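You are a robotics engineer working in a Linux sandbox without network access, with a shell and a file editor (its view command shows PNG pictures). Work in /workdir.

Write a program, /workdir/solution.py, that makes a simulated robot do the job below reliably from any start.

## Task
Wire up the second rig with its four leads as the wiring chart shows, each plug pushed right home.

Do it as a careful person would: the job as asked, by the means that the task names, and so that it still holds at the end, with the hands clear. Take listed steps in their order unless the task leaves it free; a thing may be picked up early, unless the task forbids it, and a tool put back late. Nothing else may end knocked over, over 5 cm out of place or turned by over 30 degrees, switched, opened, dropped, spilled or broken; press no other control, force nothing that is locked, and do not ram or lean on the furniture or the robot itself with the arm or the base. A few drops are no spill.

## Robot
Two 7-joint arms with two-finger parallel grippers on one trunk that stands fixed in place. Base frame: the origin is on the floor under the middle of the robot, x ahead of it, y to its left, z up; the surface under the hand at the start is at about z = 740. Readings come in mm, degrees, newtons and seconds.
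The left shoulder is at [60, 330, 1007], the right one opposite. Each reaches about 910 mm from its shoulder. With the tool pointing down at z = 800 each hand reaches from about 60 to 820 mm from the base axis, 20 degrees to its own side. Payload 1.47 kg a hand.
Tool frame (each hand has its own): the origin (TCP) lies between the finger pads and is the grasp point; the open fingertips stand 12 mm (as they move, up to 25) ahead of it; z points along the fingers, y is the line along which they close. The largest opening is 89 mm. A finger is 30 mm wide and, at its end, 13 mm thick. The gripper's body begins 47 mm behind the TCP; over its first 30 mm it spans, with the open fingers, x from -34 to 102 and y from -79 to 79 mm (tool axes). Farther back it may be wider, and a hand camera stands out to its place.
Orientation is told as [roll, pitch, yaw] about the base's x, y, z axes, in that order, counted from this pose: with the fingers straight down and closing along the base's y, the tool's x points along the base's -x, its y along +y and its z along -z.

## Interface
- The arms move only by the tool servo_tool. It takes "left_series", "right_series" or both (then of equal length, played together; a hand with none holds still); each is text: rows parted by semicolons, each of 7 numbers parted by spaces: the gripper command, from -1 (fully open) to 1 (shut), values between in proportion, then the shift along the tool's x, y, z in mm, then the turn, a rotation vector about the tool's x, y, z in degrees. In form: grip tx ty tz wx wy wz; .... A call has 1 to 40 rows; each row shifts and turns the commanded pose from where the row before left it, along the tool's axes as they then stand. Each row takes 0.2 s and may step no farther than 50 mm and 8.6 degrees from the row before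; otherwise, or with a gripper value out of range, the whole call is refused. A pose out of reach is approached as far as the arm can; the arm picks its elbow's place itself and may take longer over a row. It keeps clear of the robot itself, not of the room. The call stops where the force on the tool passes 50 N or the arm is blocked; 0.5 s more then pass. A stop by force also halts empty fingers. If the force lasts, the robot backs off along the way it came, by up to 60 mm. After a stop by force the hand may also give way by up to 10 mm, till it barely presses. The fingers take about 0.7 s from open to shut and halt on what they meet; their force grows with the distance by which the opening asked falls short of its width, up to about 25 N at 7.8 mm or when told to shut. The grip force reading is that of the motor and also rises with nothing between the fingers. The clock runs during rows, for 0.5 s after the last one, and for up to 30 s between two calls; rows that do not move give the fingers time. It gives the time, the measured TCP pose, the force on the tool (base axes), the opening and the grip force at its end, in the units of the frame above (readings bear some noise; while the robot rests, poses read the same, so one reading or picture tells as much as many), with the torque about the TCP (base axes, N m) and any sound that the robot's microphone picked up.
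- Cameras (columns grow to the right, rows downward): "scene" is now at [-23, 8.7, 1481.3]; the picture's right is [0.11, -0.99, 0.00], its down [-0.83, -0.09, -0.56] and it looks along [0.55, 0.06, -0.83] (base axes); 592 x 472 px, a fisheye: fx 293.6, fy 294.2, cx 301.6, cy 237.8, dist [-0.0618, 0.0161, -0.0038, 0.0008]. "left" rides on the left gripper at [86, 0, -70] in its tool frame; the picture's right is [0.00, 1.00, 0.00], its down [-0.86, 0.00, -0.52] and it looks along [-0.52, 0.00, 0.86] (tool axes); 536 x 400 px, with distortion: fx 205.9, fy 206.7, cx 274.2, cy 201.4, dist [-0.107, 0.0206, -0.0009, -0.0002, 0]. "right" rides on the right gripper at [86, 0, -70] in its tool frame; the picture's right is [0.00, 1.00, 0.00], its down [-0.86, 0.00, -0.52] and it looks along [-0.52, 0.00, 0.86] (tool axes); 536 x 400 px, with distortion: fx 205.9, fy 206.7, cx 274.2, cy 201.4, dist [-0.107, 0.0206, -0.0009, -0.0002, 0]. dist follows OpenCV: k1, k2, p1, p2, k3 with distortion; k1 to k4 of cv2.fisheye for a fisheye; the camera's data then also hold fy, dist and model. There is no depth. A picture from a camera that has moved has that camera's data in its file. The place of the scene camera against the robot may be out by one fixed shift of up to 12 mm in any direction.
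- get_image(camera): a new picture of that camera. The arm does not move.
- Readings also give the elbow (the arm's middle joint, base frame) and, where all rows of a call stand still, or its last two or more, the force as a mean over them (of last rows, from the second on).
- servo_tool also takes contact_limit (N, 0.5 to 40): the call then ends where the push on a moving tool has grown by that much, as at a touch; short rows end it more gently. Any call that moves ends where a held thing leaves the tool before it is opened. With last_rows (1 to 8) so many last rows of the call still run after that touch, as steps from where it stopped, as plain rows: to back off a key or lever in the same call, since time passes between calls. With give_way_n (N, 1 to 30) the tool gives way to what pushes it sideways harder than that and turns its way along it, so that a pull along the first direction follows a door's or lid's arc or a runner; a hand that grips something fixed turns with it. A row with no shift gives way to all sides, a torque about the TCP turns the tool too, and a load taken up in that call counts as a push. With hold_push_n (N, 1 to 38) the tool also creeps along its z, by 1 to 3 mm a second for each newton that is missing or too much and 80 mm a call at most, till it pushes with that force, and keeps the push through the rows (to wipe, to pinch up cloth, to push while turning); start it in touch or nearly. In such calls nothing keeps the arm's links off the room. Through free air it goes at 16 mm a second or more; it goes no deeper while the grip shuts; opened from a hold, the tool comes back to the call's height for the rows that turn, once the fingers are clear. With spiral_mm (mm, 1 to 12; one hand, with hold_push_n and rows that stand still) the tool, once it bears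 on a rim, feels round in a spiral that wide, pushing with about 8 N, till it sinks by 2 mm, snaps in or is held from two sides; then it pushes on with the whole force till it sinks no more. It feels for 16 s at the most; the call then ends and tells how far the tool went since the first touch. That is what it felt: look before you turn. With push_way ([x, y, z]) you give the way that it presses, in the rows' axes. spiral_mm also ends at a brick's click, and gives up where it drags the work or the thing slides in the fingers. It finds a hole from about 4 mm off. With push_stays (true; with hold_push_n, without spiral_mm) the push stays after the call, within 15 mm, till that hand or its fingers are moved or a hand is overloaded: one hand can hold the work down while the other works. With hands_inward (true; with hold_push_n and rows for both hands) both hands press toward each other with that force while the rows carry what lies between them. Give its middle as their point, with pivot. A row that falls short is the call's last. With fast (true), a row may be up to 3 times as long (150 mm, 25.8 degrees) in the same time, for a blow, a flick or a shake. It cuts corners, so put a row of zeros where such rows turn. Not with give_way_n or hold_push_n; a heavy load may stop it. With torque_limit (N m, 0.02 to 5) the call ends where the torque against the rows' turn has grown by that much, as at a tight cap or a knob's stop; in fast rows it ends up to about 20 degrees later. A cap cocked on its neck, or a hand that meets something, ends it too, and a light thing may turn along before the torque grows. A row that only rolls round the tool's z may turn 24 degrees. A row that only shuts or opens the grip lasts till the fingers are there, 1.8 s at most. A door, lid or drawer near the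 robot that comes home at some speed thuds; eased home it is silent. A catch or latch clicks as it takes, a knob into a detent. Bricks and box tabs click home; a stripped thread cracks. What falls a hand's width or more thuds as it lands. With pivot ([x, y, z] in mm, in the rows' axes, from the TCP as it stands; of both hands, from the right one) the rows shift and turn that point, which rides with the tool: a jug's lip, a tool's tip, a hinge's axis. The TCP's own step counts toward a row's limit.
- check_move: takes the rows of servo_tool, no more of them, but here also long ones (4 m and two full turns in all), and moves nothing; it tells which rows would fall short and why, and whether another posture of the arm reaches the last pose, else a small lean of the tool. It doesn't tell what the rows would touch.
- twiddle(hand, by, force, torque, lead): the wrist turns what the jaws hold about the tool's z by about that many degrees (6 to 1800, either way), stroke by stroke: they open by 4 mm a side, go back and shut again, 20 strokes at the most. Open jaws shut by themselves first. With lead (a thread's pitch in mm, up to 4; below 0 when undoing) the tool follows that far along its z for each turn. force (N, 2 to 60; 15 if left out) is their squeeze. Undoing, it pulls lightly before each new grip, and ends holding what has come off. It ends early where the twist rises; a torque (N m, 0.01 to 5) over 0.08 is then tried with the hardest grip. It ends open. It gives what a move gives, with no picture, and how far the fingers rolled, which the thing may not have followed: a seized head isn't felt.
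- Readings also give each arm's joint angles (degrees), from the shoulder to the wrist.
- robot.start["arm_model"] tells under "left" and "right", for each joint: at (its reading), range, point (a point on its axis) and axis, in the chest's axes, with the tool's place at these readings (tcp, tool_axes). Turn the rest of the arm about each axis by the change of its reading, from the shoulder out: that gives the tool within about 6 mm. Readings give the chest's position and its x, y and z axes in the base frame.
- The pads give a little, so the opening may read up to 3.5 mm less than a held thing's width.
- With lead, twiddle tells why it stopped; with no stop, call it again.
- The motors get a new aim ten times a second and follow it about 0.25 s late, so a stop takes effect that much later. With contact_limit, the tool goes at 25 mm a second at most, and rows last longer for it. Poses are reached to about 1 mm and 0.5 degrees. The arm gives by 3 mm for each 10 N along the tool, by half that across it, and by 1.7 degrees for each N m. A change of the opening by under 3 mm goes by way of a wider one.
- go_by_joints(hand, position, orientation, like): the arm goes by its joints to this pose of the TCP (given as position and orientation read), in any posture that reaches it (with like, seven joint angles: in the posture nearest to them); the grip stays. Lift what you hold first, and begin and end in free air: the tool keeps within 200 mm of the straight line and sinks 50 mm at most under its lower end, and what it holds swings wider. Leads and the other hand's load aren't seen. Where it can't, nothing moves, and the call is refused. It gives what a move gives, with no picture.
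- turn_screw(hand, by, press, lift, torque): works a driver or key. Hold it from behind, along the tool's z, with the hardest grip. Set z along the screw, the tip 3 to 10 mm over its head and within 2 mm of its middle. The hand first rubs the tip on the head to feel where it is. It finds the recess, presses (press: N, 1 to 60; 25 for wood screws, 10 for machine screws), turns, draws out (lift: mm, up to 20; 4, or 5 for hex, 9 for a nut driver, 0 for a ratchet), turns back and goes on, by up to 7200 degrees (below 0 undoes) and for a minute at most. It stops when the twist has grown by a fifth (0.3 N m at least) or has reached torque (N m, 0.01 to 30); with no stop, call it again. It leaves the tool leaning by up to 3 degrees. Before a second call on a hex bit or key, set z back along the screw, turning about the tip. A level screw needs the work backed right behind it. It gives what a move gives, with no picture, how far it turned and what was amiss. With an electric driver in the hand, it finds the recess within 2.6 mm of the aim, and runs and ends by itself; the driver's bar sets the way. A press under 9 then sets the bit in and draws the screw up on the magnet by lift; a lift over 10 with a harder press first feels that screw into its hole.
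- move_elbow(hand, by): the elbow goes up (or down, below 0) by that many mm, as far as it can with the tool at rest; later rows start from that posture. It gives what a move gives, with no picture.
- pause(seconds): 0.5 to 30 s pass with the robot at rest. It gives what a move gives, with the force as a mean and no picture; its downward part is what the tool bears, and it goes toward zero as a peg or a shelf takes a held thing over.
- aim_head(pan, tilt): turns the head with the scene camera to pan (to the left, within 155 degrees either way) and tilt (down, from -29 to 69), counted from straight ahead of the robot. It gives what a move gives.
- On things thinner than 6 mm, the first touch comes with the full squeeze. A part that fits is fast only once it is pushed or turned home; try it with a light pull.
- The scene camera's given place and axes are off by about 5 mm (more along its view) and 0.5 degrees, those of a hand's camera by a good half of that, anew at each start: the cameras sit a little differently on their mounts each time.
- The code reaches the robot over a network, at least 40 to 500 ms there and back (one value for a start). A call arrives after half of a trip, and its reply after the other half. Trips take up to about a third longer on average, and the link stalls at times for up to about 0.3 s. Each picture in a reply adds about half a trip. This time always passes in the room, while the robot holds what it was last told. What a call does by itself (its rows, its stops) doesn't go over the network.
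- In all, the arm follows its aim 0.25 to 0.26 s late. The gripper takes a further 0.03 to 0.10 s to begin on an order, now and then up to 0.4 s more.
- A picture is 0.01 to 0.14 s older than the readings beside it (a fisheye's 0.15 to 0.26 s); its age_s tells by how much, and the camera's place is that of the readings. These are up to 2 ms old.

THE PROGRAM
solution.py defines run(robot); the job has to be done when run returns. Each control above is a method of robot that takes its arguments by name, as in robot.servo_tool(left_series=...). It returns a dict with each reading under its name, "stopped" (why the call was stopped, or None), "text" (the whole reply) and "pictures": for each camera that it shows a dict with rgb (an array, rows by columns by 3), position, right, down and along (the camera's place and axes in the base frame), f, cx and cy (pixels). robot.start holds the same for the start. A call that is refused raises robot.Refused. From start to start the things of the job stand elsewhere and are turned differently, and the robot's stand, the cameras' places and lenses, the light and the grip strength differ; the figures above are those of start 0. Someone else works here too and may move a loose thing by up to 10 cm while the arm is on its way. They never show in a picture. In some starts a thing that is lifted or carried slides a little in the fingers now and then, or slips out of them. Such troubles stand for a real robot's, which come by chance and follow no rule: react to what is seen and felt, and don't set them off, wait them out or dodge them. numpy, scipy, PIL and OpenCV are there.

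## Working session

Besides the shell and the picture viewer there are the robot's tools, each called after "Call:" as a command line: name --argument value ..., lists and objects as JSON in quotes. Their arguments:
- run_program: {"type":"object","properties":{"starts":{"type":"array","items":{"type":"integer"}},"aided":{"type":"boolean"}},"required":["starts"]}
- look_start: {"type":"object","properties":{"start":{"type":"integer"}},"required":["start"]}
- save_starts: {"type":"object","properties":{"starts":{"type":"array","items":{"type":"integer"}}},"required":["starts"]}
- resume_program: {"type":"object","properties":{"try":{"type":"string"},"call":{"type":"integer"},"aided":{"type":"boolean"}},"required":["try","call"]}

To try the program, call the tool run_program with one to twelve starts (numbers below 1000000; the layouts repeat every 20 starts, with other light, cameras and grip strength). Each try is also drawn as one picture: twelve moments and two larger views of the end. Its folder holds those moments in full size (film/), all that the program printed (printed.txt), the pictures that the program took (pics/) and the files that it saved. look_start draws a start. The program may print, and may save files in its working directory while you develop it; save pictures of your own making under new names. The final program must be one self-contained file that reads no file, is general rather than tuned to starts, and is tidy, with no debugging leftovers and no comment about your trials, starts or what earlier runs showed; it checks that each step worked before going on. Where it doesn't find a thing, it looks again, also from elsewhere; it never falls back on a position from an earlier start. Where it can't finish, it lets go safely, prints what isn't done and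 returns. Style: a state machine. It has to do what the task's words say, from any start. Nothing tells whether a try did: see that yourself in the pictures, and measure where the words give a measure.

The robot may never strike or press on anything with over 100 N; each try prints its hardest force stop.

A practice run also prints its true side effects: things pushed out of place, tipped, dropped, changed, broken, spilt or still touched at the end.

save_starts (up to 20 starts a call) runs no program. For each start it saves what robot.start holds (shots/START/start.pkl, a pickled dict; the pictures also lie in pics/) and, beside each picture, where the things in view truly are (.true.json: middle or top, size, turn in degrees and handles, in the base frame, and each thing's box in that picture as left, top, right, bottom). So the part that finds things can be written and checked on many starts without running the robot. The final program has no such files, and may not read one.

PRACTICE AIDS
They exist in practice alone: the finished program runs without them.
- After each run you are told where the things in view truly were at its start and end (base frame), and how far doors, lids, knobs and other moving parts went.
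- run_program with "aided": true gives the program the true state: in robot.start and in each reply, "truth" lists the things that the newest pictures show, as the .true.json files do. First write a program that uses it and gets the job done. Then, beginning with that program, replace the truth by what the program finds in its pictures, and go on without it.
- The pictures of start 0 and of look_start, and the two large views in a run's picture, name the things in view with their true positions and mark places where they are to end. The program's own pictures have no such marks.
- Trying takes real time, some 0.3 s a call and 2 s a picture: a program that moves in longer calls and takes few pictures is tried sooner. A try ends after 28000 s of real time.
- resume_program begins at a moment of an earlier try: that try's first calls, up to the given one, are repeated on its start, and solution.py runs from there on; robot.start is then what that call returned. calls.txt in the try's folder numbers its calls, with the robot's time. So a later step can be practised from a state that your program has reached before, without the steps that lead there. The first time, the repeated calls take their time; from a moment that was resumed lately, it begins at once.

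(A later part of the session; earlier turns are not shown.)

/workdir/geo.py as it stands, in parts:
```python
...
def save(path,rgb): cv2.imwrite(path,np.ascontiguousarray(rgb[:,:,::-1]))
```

View /workdir/runs/027_start217/film.png

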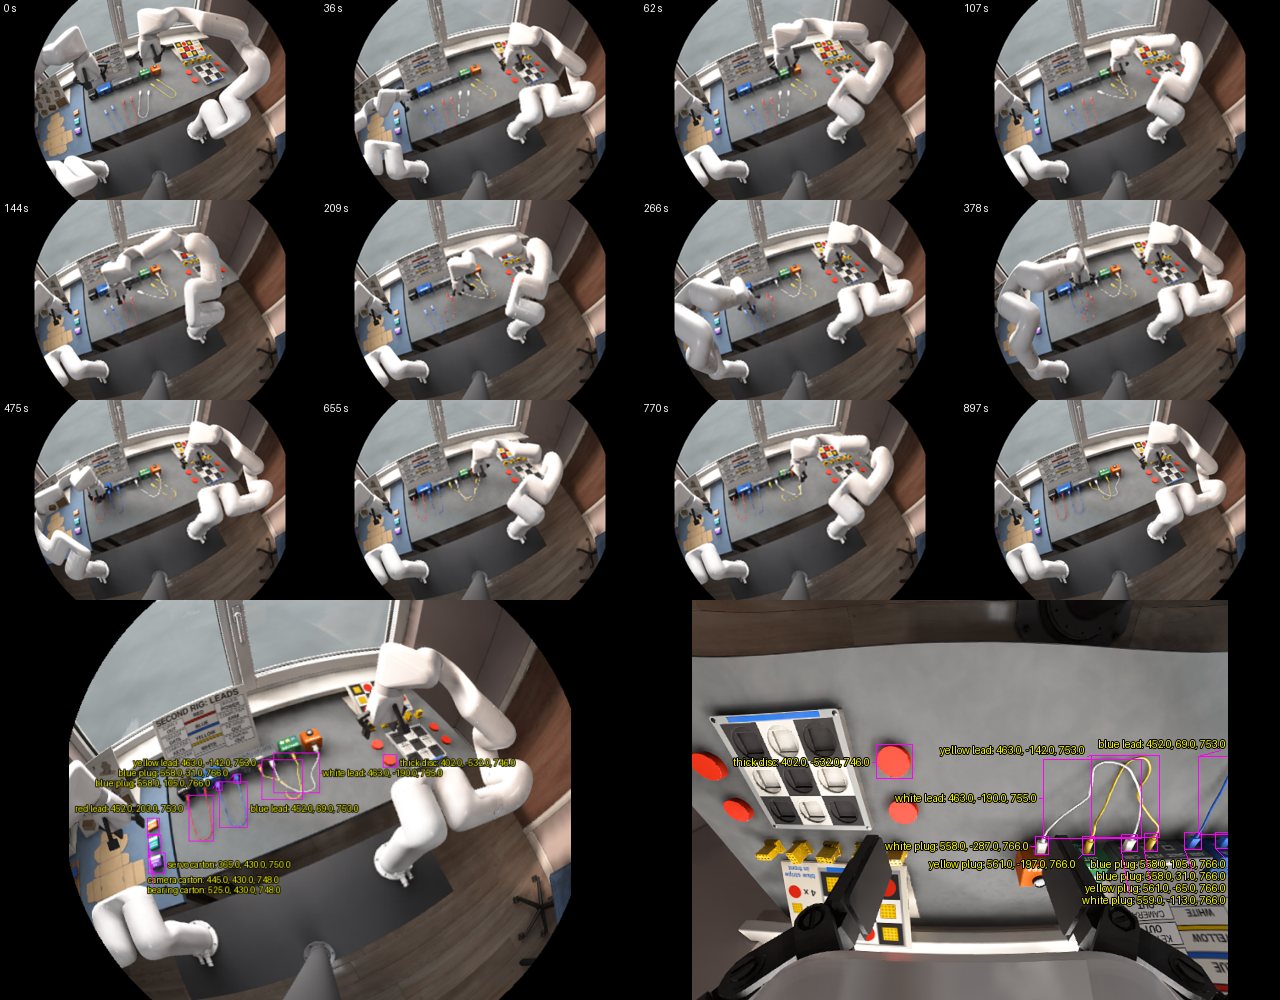

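View /workdir/runs/027_start214/film.png

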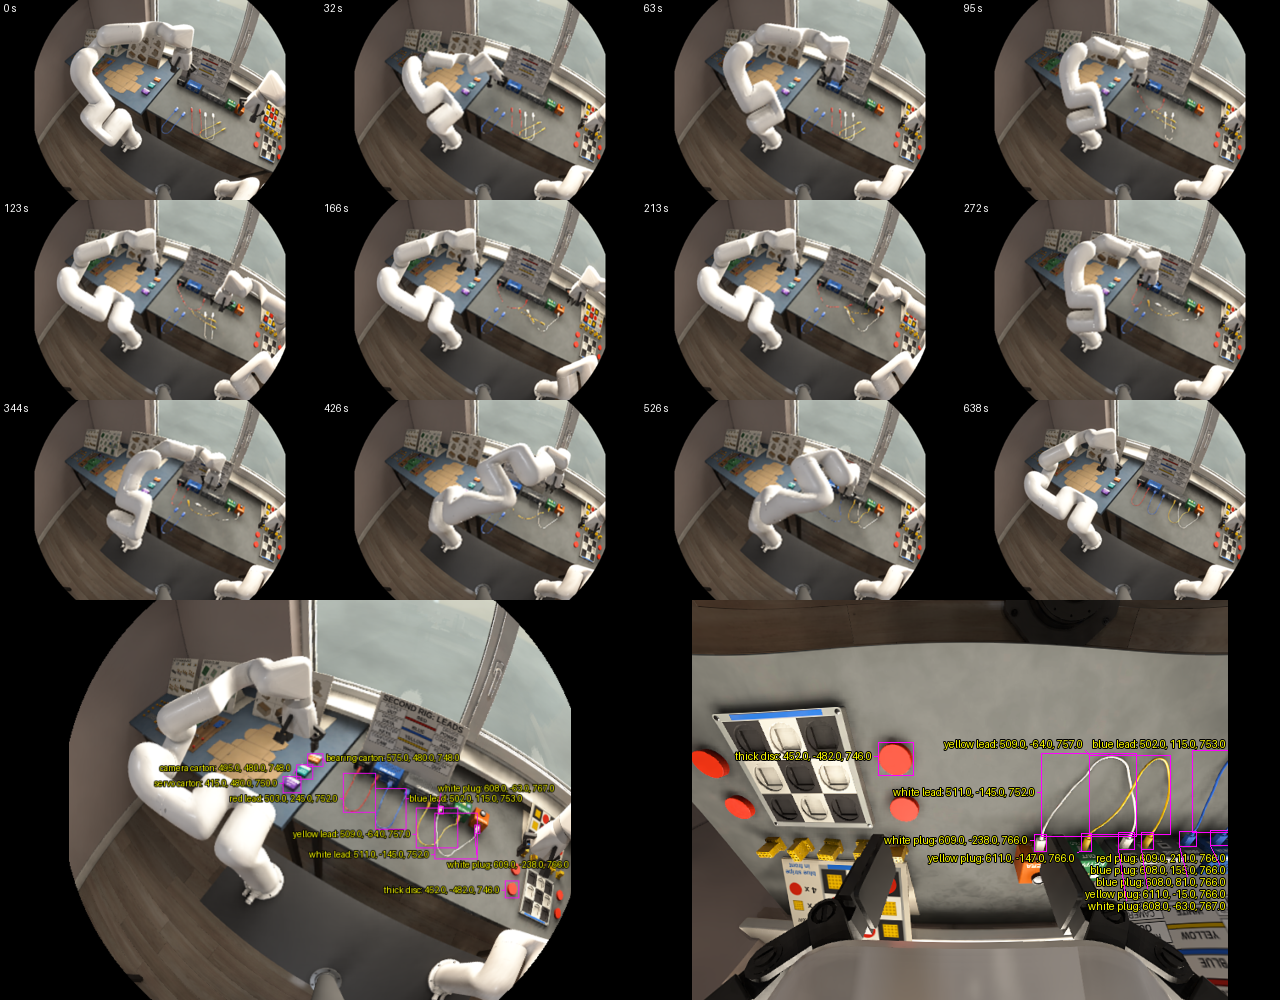

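```bash
cd /workdir && ls runs/027_start217 runs/027_start217/film && ls runs/027_start217/pics | tail -12 && for s in 210 211 212 213 214 215 216 217 218 219; do echo "== $s"; cat runs/027_start$s/printed.txt | cut -c1-200; done
```

```text
runs/027_start217:
calls.txt
film
film.png
pics
printed.txt
solution.py

runs/027_start217/film:
00_0s.png
01_36s.png
02_62s.png
03_107s.png
04_144s.png
05_209s.png
06_266s.png
07_378s.png
08_475s.png
09_655s.png
10_770s.png
11_897s.png
455_left.json
455_left.png
457_left.json
457_left.png
460_right.json
460_right.png
462_right.json
462_right.png
464_right.json
464_right.png
466_right.json
466_right.png
== 210
All four leads are plugged in.
== 211
All four leads are plugged in.
== 212
All four leads are plugged in.
== 213
All four leads are plugged in.
== 214
Setback: the left hand fell short of its pose.
All four leads are plugged in.
== 215
All four leads are plugged in.
== 216
All four leads are plugged in.
== 217
Setback: a move was stopped: stopped in row 7 (right hand): the force on the tool changed by as much as was asked; the commanded pose now lies on the row's line, as far along as the tool got.
Setback: a move was stopped: stopped in row 11 (right hand): the force on the tool changed by as much as was asked; the commanded pose now lies on the row's line, as far along as the tool got.
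All four leads are plugged in.
== 218
All four leads are plugged in.
== 219
All four leads are plugged in.
```

```bash
cd /workdir && python3 -c "
from PIL import Image
ims=[Image.open(f'runs/027_start217/pics/{n}_right.png').convert('RGB') for n in (460,462,464,466)]
w,h=ims[0].size
o=Image.new('RGB',(1400,1000))
for i,im in enumerate(ims):
    c=im.crop((w//2-105,h//2-105,w//2+105,h//2+45)).resize((700,500),Image.LANCZOS)
    o.paste(c,((i%2)*700,(i//2)*500))
o.save('closeups217.png')
"; tail -25 runs/027_start217/calls.txt | cut -c1-160
```

```text
392 842.5 s servo_tool
393 844.9 s servo_tool
394 847.3 s servo_tool
395 849.8 s servo_tool
396 851.6 s servo_tool
397 858.4 s servo_tool
398 861.8 s servo_tool
399 865.1 s servo_tool
400 865.4 s get_image
401 867.6 s servo_tool
402 867.9 s get_image
403 870.2 s servo_tool
404 870.5 s get_image
405 872.8 s servo_tool
406 873.1 s get_image
407 877.8 s servo_tool
408 881.6 s servo_tool
409 881.9 s get_image
410 884.1 s servo_tool
411 884.5 s get_image
412 886.8 s servo_tool
413 887.1 s get_image
414 889.4 s servo_tool
415 889.8 s get_image
416 897.0 s servo_tool
```

View /workdir/closeups217.png

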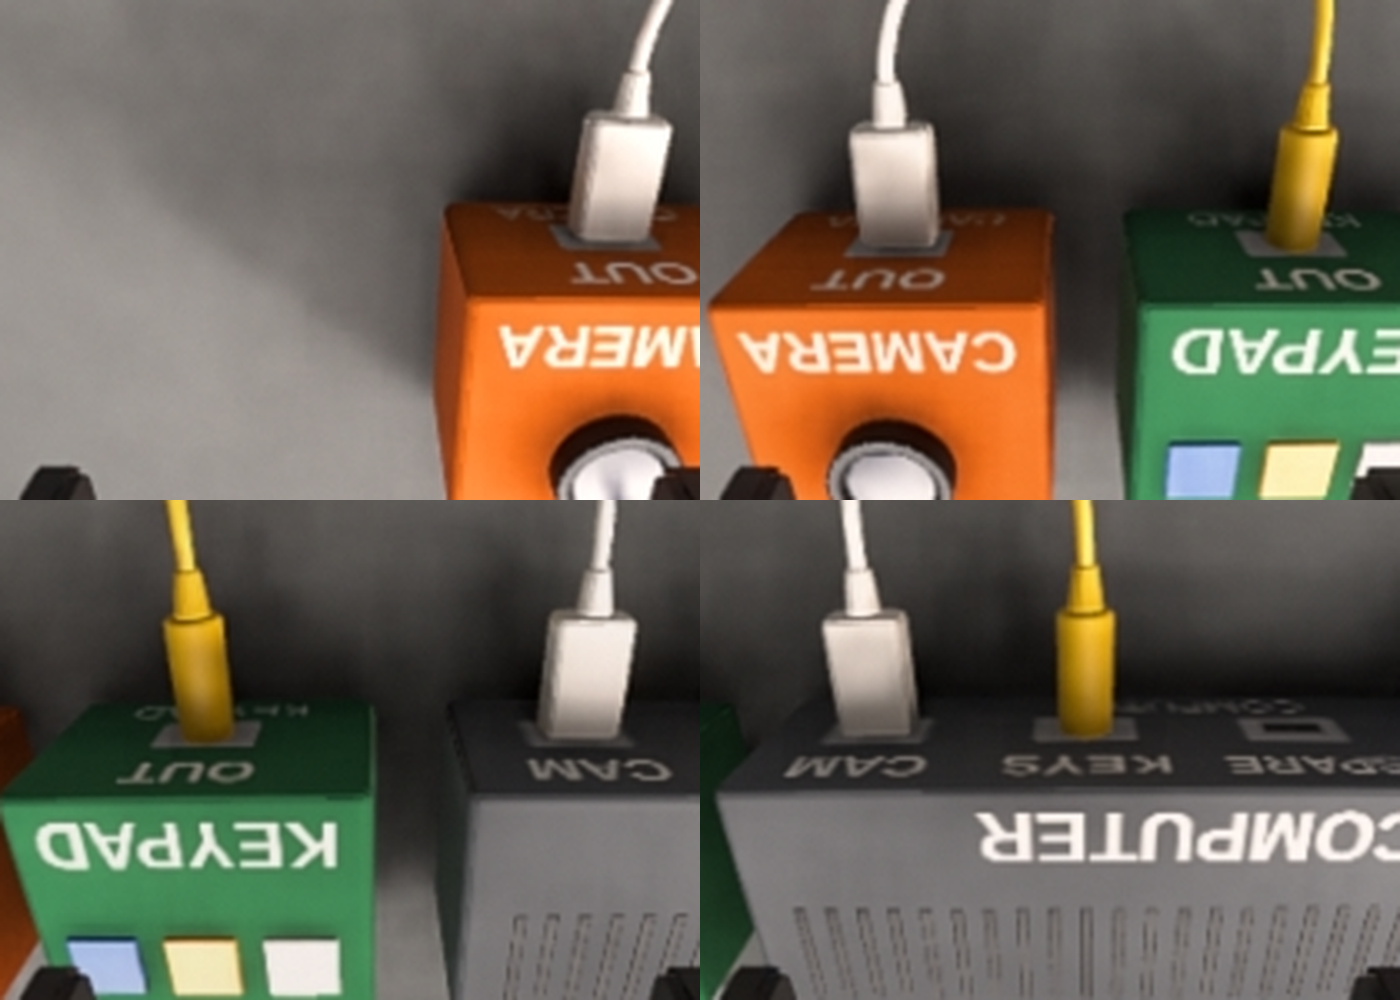

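```bash
cd /workdir && sed -n 1,480p solution.py
```

```text
"""Wires up the second rig: eight plugs of four leads go into the sockets that the chart names.

The hand cameras first measure the sockets, and with them their own seats on the hands. Then, plug
by plug, the table is mapped, a plug is chosen, gripped from above, carried level to its socket and
pushed until it snaps home. Units are mm, degrees and newtons, in the base frame.
"""
import functools
from collections import Counter
from contextlib import suppress
from dataclasses import dataclass, replace

import cv2
import numpy as np
from scipy.ndimage import map_coordinates
from scipy.optimize import least_squares, minimize
from scipy.spatial import ConvexHull
from scipy.spatial.transform import Rotation


@dataclass(frozen=True)
class Shape:
    """A kind of plug: its moulded body, its metal tip and the hole that takes it."""
    width: float
    height: float
    length: float
    tip: float
    hole: tuple

    @property
    def flat(self):
        return self.width > self.height


USB = Shape(17, 10, 26, 9, (13.5, 6))
BARREL = Shape(12, 12, 26, 10, (6.5, 6.5))
JACK = Shape(12, 12, 26, 14, (4.5, 4.5))

# The wiring chart, and the plugs on each lead.
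CHART = {
    "red": ("supply OUT", "driver POWER"),
    "blue": ("driver DATA", "computer ARM"),
    "yellow": ("computer KEYS", "keypad OUT"),
    "white": ("computer CAM", "camera OUT"),
}
SHAPES = {"red": BARREL, "blue": USB, "yellow": JACK, "white": USB}
COLOURS = {socket: colour for colour, sockets in CHART.items() for socket in sockets}

# The build of the rig, counted to the left along its front from the middle of the row of boxes.
PANEL = {
    "supply OUT": (263, BARREL), "driver POWER": (184, BARREL), "driver DATA": (128, USB),
    "computer ARM": (54, USB), "computer SPARE": (6, USB), "computer KEYS": (-42, JACK),
    "computer CAM": (-90, USB), "keypad OUT": (-174, JACK), "camera OUT": (-264, USB),
}
BOXES = {"blue": (156, 108), "green": (-174, 72), "orange": (-264, 68)}
BOX_HEIGHT, BOX_DEPTH = 56, 60
SOCKET_HEIGHT = 26
PLATE = (23.5, 15.5)
BENCH_SPAN, BENCH_DEPTH = (-420, 355), 310
TABLE_GUESS = 740

CABLE_WIDTH, CABLE_LENGTH = 3.5, 355
GRIP_BEHIND_FRONT, TIP_PIVOT = 21, 6
LEAST_MATCH = 0.5
TOLERATED_CLUTTER = 50
HOOK, DETOUR = 40, 20
PUSH, MOST_TENSION = 18, 5
ENTERED_GAP, SEEMING_GAP, MOST_GAP, MOST_SKEW = 5.5, 0.7, 0.65, 4
MOST_ROUNDS = 45

STIFFNESS = 2.3
SHOULDER = (60, 330)
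ARM_REACH, REACH_ACROSS = 740, 170
WRIST_RANGE = (-70, 190)
POSTURE = [-100, 60, 120, 130, -45, 90, -145]
UP = np.array([0.0, 0.0, 1.0])
HANDS = {"left": 1, "right": -1}


class Setback(Exception):
    """A step did not do what it should have."""


def heading(yaw):
    """The level unit vectors along a yaw and to its left."""
    c, s = np.cos(np.radians(yaw)), np.sin(np.radians(yaw))
    return np.array([c, s, 0.0]), np.array([-s, c, 0.0])


def wrap(angle):
    return (angle + 180) % 360 - 180


def attitude(yaw=0.0, pitch=0.0, roll=0.0):
    """The tool's axes, as columns, for an orientation as the robot tells it."""
    return Rotation.from_euler("xyz", [roll, pitch, yaw], degrees=True).as_matrix() @ np.diag([-1.0, 1, -1])


def fingertip(opening):
    """How far the fingertips stand ahead of the TCP."""
    return float(np.interp(opening, [0, 18, 31, 45, 67, 89], [24.8, 25.2, 24.9, 23.6, 19.7, 12.3]))


# -------------------------------------------------------------------------------------------------------------- cameras

class View:
    """A hand camera's picture, with the place it was taken from."""

    def __init__(self, picture, tcp, tool, opening, seat):
        self.picture = picture
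        self.rgb = np.asarray(picture["rgb"], np.float32)
        self.tcp, self.tool, self.opening = tcp, tool, opening
        self.reseat(seat)

    def reseat(self, seat):
        """Corrects the camera's given place by a shift and a turn in its own axes."""
        axes = np.array([self.picture[k] for k in ("right", "down", "along")], float)
        self.eye = np.asarray(self.picture["position"], float) + seat[:3] @ axes
        self.axes = Rotation.from_rotvec(seat[3:], degrees=True).as_matrix() @ axes

    def project(self, points):
        local = (points - self.eye) @ self.axes.T
        depth = np.maximum(local[..., 2], 1e-3)
        a, b = np.clip(local[..., 0] / depth, -3, 3), np.clip(local[..., 1] / depth, -3, 3)
        k1, k2, p1, p2, k3 = self.picture["dist"]
        r2 = a * a + b * b
        gain = 1 + r2 * (k1 + r2 * (k2 + r2 * k3))
        u = a * gain + 2 * p1 * a * b + p2 * (r2 + 2 * a * a)
        v = b * gain + 2 * p2 * a * b + p1 * (r2 + 2 * b * b)
        return np.stack([u * self.picture["f"] + self.picture["cx"],
                         v * self.picture["fy"] + self.picture["cy"]], -1)

    def unhidden(self, points):
        """Whether the line of sight to each point misses the hand's own fingers and body."""
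        eye = (self.eye - self.tcp) @ self.tool
        sight = (points - self.eye) @ self.tool
        forward = np.maximum(-sight[..., 0], 1e-3)
        near, far = (np.minimum((eye[0] - x) / forward, 1) for x in (17, -17))
        above_tips = fingertip(self.opening) + 2 - (eye[2] + near * sight[..., 2])
        beside = np.abs(eye[1] + near * sight[..., 1]) - self.opening / 2
        between = np.abs(eye[1] + far * sight[..., 1]) < self.opening / 2 - 1
        clear = (above_tips < 0) | (near >= 1) | between | (beside > 16 + 1.3 * above_tips)
        return clear & (forward < 2.1 * sight[..., 2])

    def sample(self, points):
        """The colours at a grid of points in space, and which of them are in sight."""
        pixels = self.project(points).astype(np.float32)
        colours = cv2.remap(self.rgb, pixels[..., 0], pixels[..., 1], cv2.INTER_CUBIC,
                            borderMode=cv2.BORDER_REPLICATE)
        inside = ((pixels > 1) & (pixels < np.array(self.rgb.shape[1::-1]) - 2)).all(-1)
        return np.maximum(colours, 0), inside & self.unhidden(points)


class Sheet:
    """A rectangular grid of points in space: the rows run along one axis, the columns along the other."""

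    def __init__(self, origin, row_axis, row_span, column_axis, column_span, step):
        self.origin, self.step = np.asarray(origin, float), step
        self.axes = np.array([row_axis, column_axis], float)
        self.low = np.array([row_span[0], column_span[0]], float)
        self.rows = np.arange(row_span[0], row_span[1] + step / 2, step)
        self.columns = np.arange(column_span[0], column_span[1] + step / 2, step)
        self.points = self.origin + self.rows[:, None, None] * self.axes[0] + self.columns[:, None] * self.axes[1]

    def point(self, cell):
        return self.origin + (self.low + np.asarray(cell) * self.step) @ self.axes

    def cell(self, points):
        return ((points - self.origin) @ self.axes.T - self.low) / self.step


def mosaic(views, sheet):
    """A sheet's colours, each from the nearest view that has it in sight, and which ones were seen."""
    colours = np.zeros(sheet.points.shape, np.float32)
    nearest = np.full(sheet.points.shape[:2], np.inf)
    for view in views:
        sampled, seen = view.sample(sheet.points)
        distance = np.linalg.norm(sheet.points - view.eye, axis=-1)
        better = seen & (distance < nearest)
        colours[better], nearest[better] = sampled[better], distance[better]
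    return colours, np.isfinite(nearest)


def summit(score):
    """The highest cell of a map, to a fraction of a cell, and its height."""
    row, column = np.unravel_index(np.argmax(score), score.shape)
    cell = np.array([row, column], float)
    for axis, line in enumerate((score[:, column], score[row])):
        i = int(cell[axis])
        if 0 < i < len(line) - 1:
            cell[axis] += (line[i + 1] - line[i - 1]) / (2 * max(2 * line[i] - line[i - 1] - line[i + 1], 1e-9))
    return cell, float(score[row, column])


# -------------------------------------------------------------------------------------------------------------- the rig

class Rig:
    """The row of boxes: the middle of its front at the sockets' height, and its sockets."""

    def __init__(self, middle, yaw):
        self.middle, self.yaw = np.asarray(middle, float), yaw
        self.inward, self.left = heading(yaw)
        self.table = self.middle[2] - SOCKET_HEIGHT
        self.sockets = {name: self.middle + along * self.left for name, (along, _) in PANEL.items()}

    def place(self, before, along, height):
        """The point so far before the front, so far left of its middle and so high over the table."""
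        return self.middle - before * self.inward + along * self.left + (height - SOCKET_HEIGHT) * UP

    def before(self, points):
        return (self.middle - points) @ self.inward

    def along(self, points):
        return (points - self.middle) @ self.left


def find_rig(views):
    """Finds the rig roughly by the tops of its blue, green and orange boxes."""
    sheet = Sheet([0, 0, TABLE_GUESS + BOX_HEIGHT], [1, 0, 0], (330, 900), [0, 1, 0], (-600, 600), 3)
    colours, seen = mosaic(views, sheet)
    r, g, b = np.moveaxis(colours / np.median(colours[seen], axis=0), -1, 0)
    total = np.maximum(np.maximum(r, g), b) + 0.15
    masks = {"blue": (b - r > 0.5 * total) & (b - g > 0.25 * total),
             "green": (g - r > 0.3 * total) & (g - b > 0.15 * total),
             "orange": (r - g > 0.3 * total) & (g - b > 0.12 * total)}
    masks = {colour: cv2.morphologyEx(mask.astype(np.float32), cv2.MORPH_CLOSE, np.ones((9, 9)))
             for colour, mask in masks.items()}
    offsets = np.stack(np.meshgrid(np.arange(-66, 67), np.arange(-110, 111), indexing="ij"), -1) * sheet.step
    best = (0.0, None)
    for yaw in range(-24, 25, 2):
        depth, along = (offsets @ axis[:2] for axis in heading(yaw))
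        scores = []
        for colour, (middle, width) in BOXES.items():
            aside = np.abs(along - middle) - width / 2
            top = (aside < 0) & (depth > 0) & (depth < BOX_DEPTH)
            rim = (aside < 12) & (depth > 0) & (depth < BOX_DEPTH + 15) & ~top
            kernel = (top / top.sum() - 0.7 * rim / rim.sum()).astype(np.float32)
            scores.append(cv2.filter2D(masks[colour], -1, kernel, borderType=cv2.BORDER_CONSTANT))
        cell, score = summit(np.mean(scores, axis=0))
        if score > best[0]:
            best = (score, Rig(sheet.point(cell) + (SOCKET_HEIGHT - BOX_HEIGHT) * UP, yaw))
    return best[1] if best[0] > 0.35 else None


def soft_box(sheet, height, width):
    """A rectangle about a sheet's origin, with edges a millimetre wide."""
    return np.outer(np.clip(height / 2 - np.abs(sheet.rows) + 0.5, 0, 1),
                    np.clip(width / 2 - np.abs(sheet.columns) + 0.5, 0, 1))


def find_socket(view, rig, name, slack):
    """The pixel of a socket, found as a pale plate with a dark hole within slack mm of its place."""
    place, shape = rig.sockets[name], PANEL[name][1]
    sight = place - view.eye
    if sight @ rig.inward < 0.45 * np.linalg.norm(sight) or np.linalg.norm(sight) > 270:
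        return None
    high, wide, step = PLATE[1] / 2 + 3.25, PLATE[0] / 2 + 4.25, 1 / 3
    model = Sheet(place, UP, (-high, high), rig.left, (-wide, wide), step)
    if shape.flat:
        hole = soft_box(model, shape.hole[1], shape.hole[0])
    else:
        hole = np.clip(shape.hole[0] / 2 + 0.5 - np.hypot(model.rows[:, None], model.columns), 0, 1)
    template = cv2.GaussianBlur((soft_box(model, PLATE[1], PLATE[0]) - hole).astype(np.float32), (0, 0), 1.5)
    sheet = Sheet(place, UP, (-high - slack, high + slack), rig.left, (-wide - slack, wide + slack), step)
    colours, seen = view.sample(sheet.points)
    corner, score = summit(cv2.matchTemplate(colours.min(-1), template, cv2.TM_CCOEFF_NORMED))
    row, column = np.round(corner).astype(int)
    if score < 0.7 or not seen[row:row + template.shape[0], column:column + template.shape[1]].all():
        return None
    return view.project(sheet.point(corner + (np.array(template.shape) - 1) / 2))


def measure_rig(rig, views, seats, slack):
    """Fits the sockets and the cameras' seats to all sightings; views are (hand, view) pairs.

    Returns the measured rig and, for each socket, the number of sightings that agree with it.
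    """
    names = list(PANEL)
    sightings = []
    for hand, view in views:
        found = [(i, find_socket(view, rig, name, slack)) for i, name in enumerate(names)]
        found = [(i, pixel) for i, pixel in found if pixel is not None]
        if found:
            sightings.append((hand, view, [i for i, _ in found], np.array([pixel for _, pixel in found])))

    def unpack(x):
        fitted = Rig(x[:3], x[3])
        sockets = np.array(list(fitted.sockets.values())) + x[16:].reshape(-1, 3)
        return fitted, sockets, dict(zip(HANDS, x[4:16].reshape(2, 6)))

    def misses(x):
        _, sockets, trial = unpack(x)
        for hand, view, indices, pixels in sightings:
            view.reseat(trial[hand])
            yield indices, view.project(sockets[indices]) - pixels

    def residuals(x):
        priors = [(x[:4] - start[:4]) / [30, 30, 5, 10], x[4:16] / np.tile([3, 3, 3, 0.4, 0.4, 0.4], 2), x[16:] / 0.4]
        return np.concatenate([miss.ravel() / 0.25 for _, miss in misses(x)] + priors)

    start = np.concatenate([rig.middle, [rig.yaw], *seats.values(), np.zeros(3 * len(names))])
    solution = least_squares(residuals, start, loss="soft_l1", f_scale=1.5).x
    fitted, sockets, trial = unpack(solution)
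    fitted.sockets = dict(zip(names, sockets))
    support = dict.fromkeys(names, 0)
    for indices, miss in misses(solution):
        for i, pixels in zip(indices, np.linalg.norm(miss, axis=1)):
            support[names[i]] += int(pixels < 1)
    seats.update(trial)
    for hand, view in views:
        view.reseat(seats[hand])
    return fitted, support


# ------------------------------------------------------------------------------------------------------------ the leads

@dataclass
class Plug:
    """A plug: the middle of its body and the way its tip points."""
    colour: str
    centre: np.ndarray
    yaw: float
    score: float = 1.0

    @property
    def shape(self):
        return SHAPES[self.colour]

    def point(self, ahead, aside=0.0):
        forward, left = heading(self.yaw)
        return self.centre + np.multiply.outer(ahead, forward) + np.multiply.outer(aside, left)


def ramp(values, low, high):
    return np.clip((values - low) / (high - low), 0, 1).astype(np.float32)


class Plan:
    """How much of each lead's colour one view shows, drawn on a level sheet over the table."""

    def __init__(self, view, rig, height=6, reach=300):
        self.eye, self.yaw, self.found = view.eye, rig.yaw, {}
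        span = np.clip(rig.along(view.eye) + np.array([-reach, reach]), *BENCH_SPAN)
        self.sheet = Sheet(rig.place(0, 0, height), rig.inward, (-BENCH_DEPTH, -2), rig.left, span, 1)
        colours, seen = view.sample(self.sheet.points)
        self.seen = seen.astype(np.float32)
        tint = np.median(colours[seen], axis=0)
        balanced = colours * (tint.mean() / tint)
        table = self.table_brightness(balanced, tint.mean())
        headroom = np.clip(245 - table, 25, table)
        # A hue counts only if it shows both as taken and balanced: a clipped white has no tint.
        hues = np.minimum(self.hues(colours), self.hues(balanced)) / table
        # Edges are sharper in brightness than in hue, so a patch must also differ from the table in that.
        brighter = (balanced.max(-1) - table) / headroom
        cover = ramp(np.maximum(brighter, 1 - balanced.min(-1) / table), 0.25, 0.7) * self.seen
        self.inks = {}
        for colour, hue in zip(("red", "blue", "yellow"), hues):
            strongest = np.maximum(cv2.dilate(hue.astype(np.float32), np.ones((15, 15))), 0.3)
            glossy = ramp(brighter, 0.5, 0.8) * ramp(hue, 0.12, 0.22)
            self.inks[colour] = cover * np.maximum(ramp(hue / strongest, 0.25, 0.6), glossy)
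        hueless = 1 - cv2.dilate(ramp(hues.max(0), 0.1, 0.22), np.ones((3, 3)))
        self.inks["white"] = ramp((colours.min(-1) - table) / headroom, 0.2, 0.6) * hueless * self.seen

    @staticmethod
    def hues(colours):
        r, g, b = np.moveaxis(colours, -1, 0)
        return np.array([r - g - 1.5 * np.maximum(g - b, 0), b - r, np.minimum(r, g) - b - 0.4 * np.maximum(r - g, 0)])

    def table_brightness(self, balanced, typical):
        """The brightness of the bare table at each cell, shadows included."""
        grey = balanced.mean(-1).astype(np.float32)
        plain = (self.seen > 0) & (np.ptp(balanced, axis=-1) < 0.15 * grey + 6)
        table = np.full_like(grey, typical)
        for sigma, margin in ((25, 1.5), (12, 1.25), (8, 1.15)):
            weight = (plain & (grey < margin * table)).astype(np.float32)
            table = ((cv2.GaussianBlur(grey * weight, (0, 0), sigma) + 0.01 * table)
                     / (cv2.GaussianBlur(weight, (0, 0), sigma) + 0.01))
        return np.maximum(table, 0.4 * typical)

    def cell(self, points):
        """Where the lines of sight through some points meet the sheet."""
        sight = points - self.eye
        return self.sheet.cell(self.eye + sight * (self.sheet.origin[2] - self.eye[2]) / sight[..., 2:])

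    def read(self, layer, points):
        return map_coordinates(layer, np.moveaxis(self.cell(points), -1, 0), order=1, output=np.float32)

    def distance(self, plug):
        """How far off this view is from a plug; far more if part of the plug is out of sight."""
        in_sight = self.read(self.seen, plug.point(np.arange(-25, 16, 5))).mean()
        return np.linalg.norm(plug.centre - self.eye) / max(in_sight, 0.01) ** 2

    def fit(self, guess, turns):
        """The plug that matches the picture best near a guess, trying the given turns first."""
        ahead, aside, weights = outline(guess.colour)

        def moved(change):
            return Plug(guess.colour, guess.centre + [change[0], change[1], 0], wrap(guess.yaw + 3 * change[2]))

        def misfit(change):
            return -float(weights @ self.read(self.inks[guess.colour], moved(change).point(ahead, aside)))

        start = min((np.array([0, 0, turn / 3]) for turn in turns), key=misfit)
        simplex = start + np.vstack([np.zeros(3), 2.5 * np.eye(3)])
        best = minimize(misfit, start, method="Nelder-Mead",
                        options={"initial_simplex": simplex, "xatol": 0.1, "fatol": 1e-3})
        # A plug that points away from the rig is rare, and needs a better match to be believed.
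        plug = moved(best.x)
        return replace(plug, score=-best.fun - 0.15 * (abs(wrap(plug.yaw - self.yaw)) > 110))

    def plugs(self, colour):
        """The plugs of a colour that lie in sight, the best matches first."""
        if colour in self.found:
            return self.found[colour]
        body = cv2.GaussianBlur(self.inks[colour], (0, 0), SHAPES[colour].width / 2.5)
        found = []
        for _ in range(10):
            cell, strength = summit(body)
            if strength < 0.4:
                break
            cv2.circle(body, (round(cell[1]), round(cell[0])), 14, 0, -1)
            plug = self.fit(Plug(colour, self.sheet.point(cell), 0), range(0, 360, 10))
            found += [plug, self.fit(plug, [180])]
        self.found[colour] = distinct(plug for plug in found if plug.score > LEAST_MATCH)
        return self.found[colour]


@functools.cache
def outline(colour):
    """Points on and around a plug, with weights that add up to 1 over a perfect match."""
    shape = SHAPES[colour]
    ahead, aside = np.meshgrid(np.arange(-45, 40, 1.25), np.arange(-15, 15.1, 1.25))
    # Seen aslant, a round body looks a little longer than it is.
    half = shape.length / 2 + (0 if shape.flat else 1)
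    front, back, side, beside = ahead - half, -ahead - half, np.abs(aside) - shape.width / 2, np.abs(aside)
    tip = (front < shape.tip + 1) & (beside < shape.hole[0] / 2 + 1) & (colour == "white")
    parts = [
        (0.8, (front < 0) & (back < 0) & (side < 0)),
        (0.2, (back > 1) & (back < 25) & (beside < 1.5)),
        (-0.5, (front < 0) & (back < 0) & (side > 1) & (side < 6)),
        (-0.25, (front > 0) & (front < 6) & (side < 0) & ~tip),
        (-0.2, (back > 0) & (back < 6) & (side < 0) & (beside > 4)),
        (-0.15, (front > shape.tip + 2) & (front < shape.tip + 12) & (beside < 2)),
    ]
    weights = sum(weight * part / max(part.sum(), 1) for weight, part in parts)
    return ahead[weights != 0], aside[weights != 0], weights[weights != 0]


def nearest(plans, plug):
    return min(plans, key=lambda plan: plan.distance(plug))


def ink_at(plans, colour, points):
    """How much of a colour lies at points on the table, each told by the nearest view that has it in sight."""
    distances = [np.linalg.norm(points - plan.eye, axis=-1) + 1000 * (plan.read(plan.seen, points) < 0.99)
                 for plan in plans]
    inks = np.array([plan.read(plan.inks[colour], points) for plan in plans])
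    return np.take_along_axis(inks, np.argmin(distances, axis=0)[None], 0)[0]


def find_plugs(plans, colour):
    """The plugs of a colour, each as told by a view that sees its place about as well as any."""
    found = []
    for plan in plans:
        for plug in plan.plugs(colour):
            if plan.distance(plug) < 1.1 * nearest(plans, plug).distance(plug):
                found.append(plug)
    return distinct(found)


def distinct(plugs):
    """The best of each group of plugs that are one and the same."""
    kept = []
    for plug in sorted(plugs, key=lambda plug: -plug.score):
        if all(np.linalg.norm((plug.centre - other.centre)[:2]) > 14 for other in kept):
            kept.append(plug)
    return kept


@dataclass
class Seating:
```

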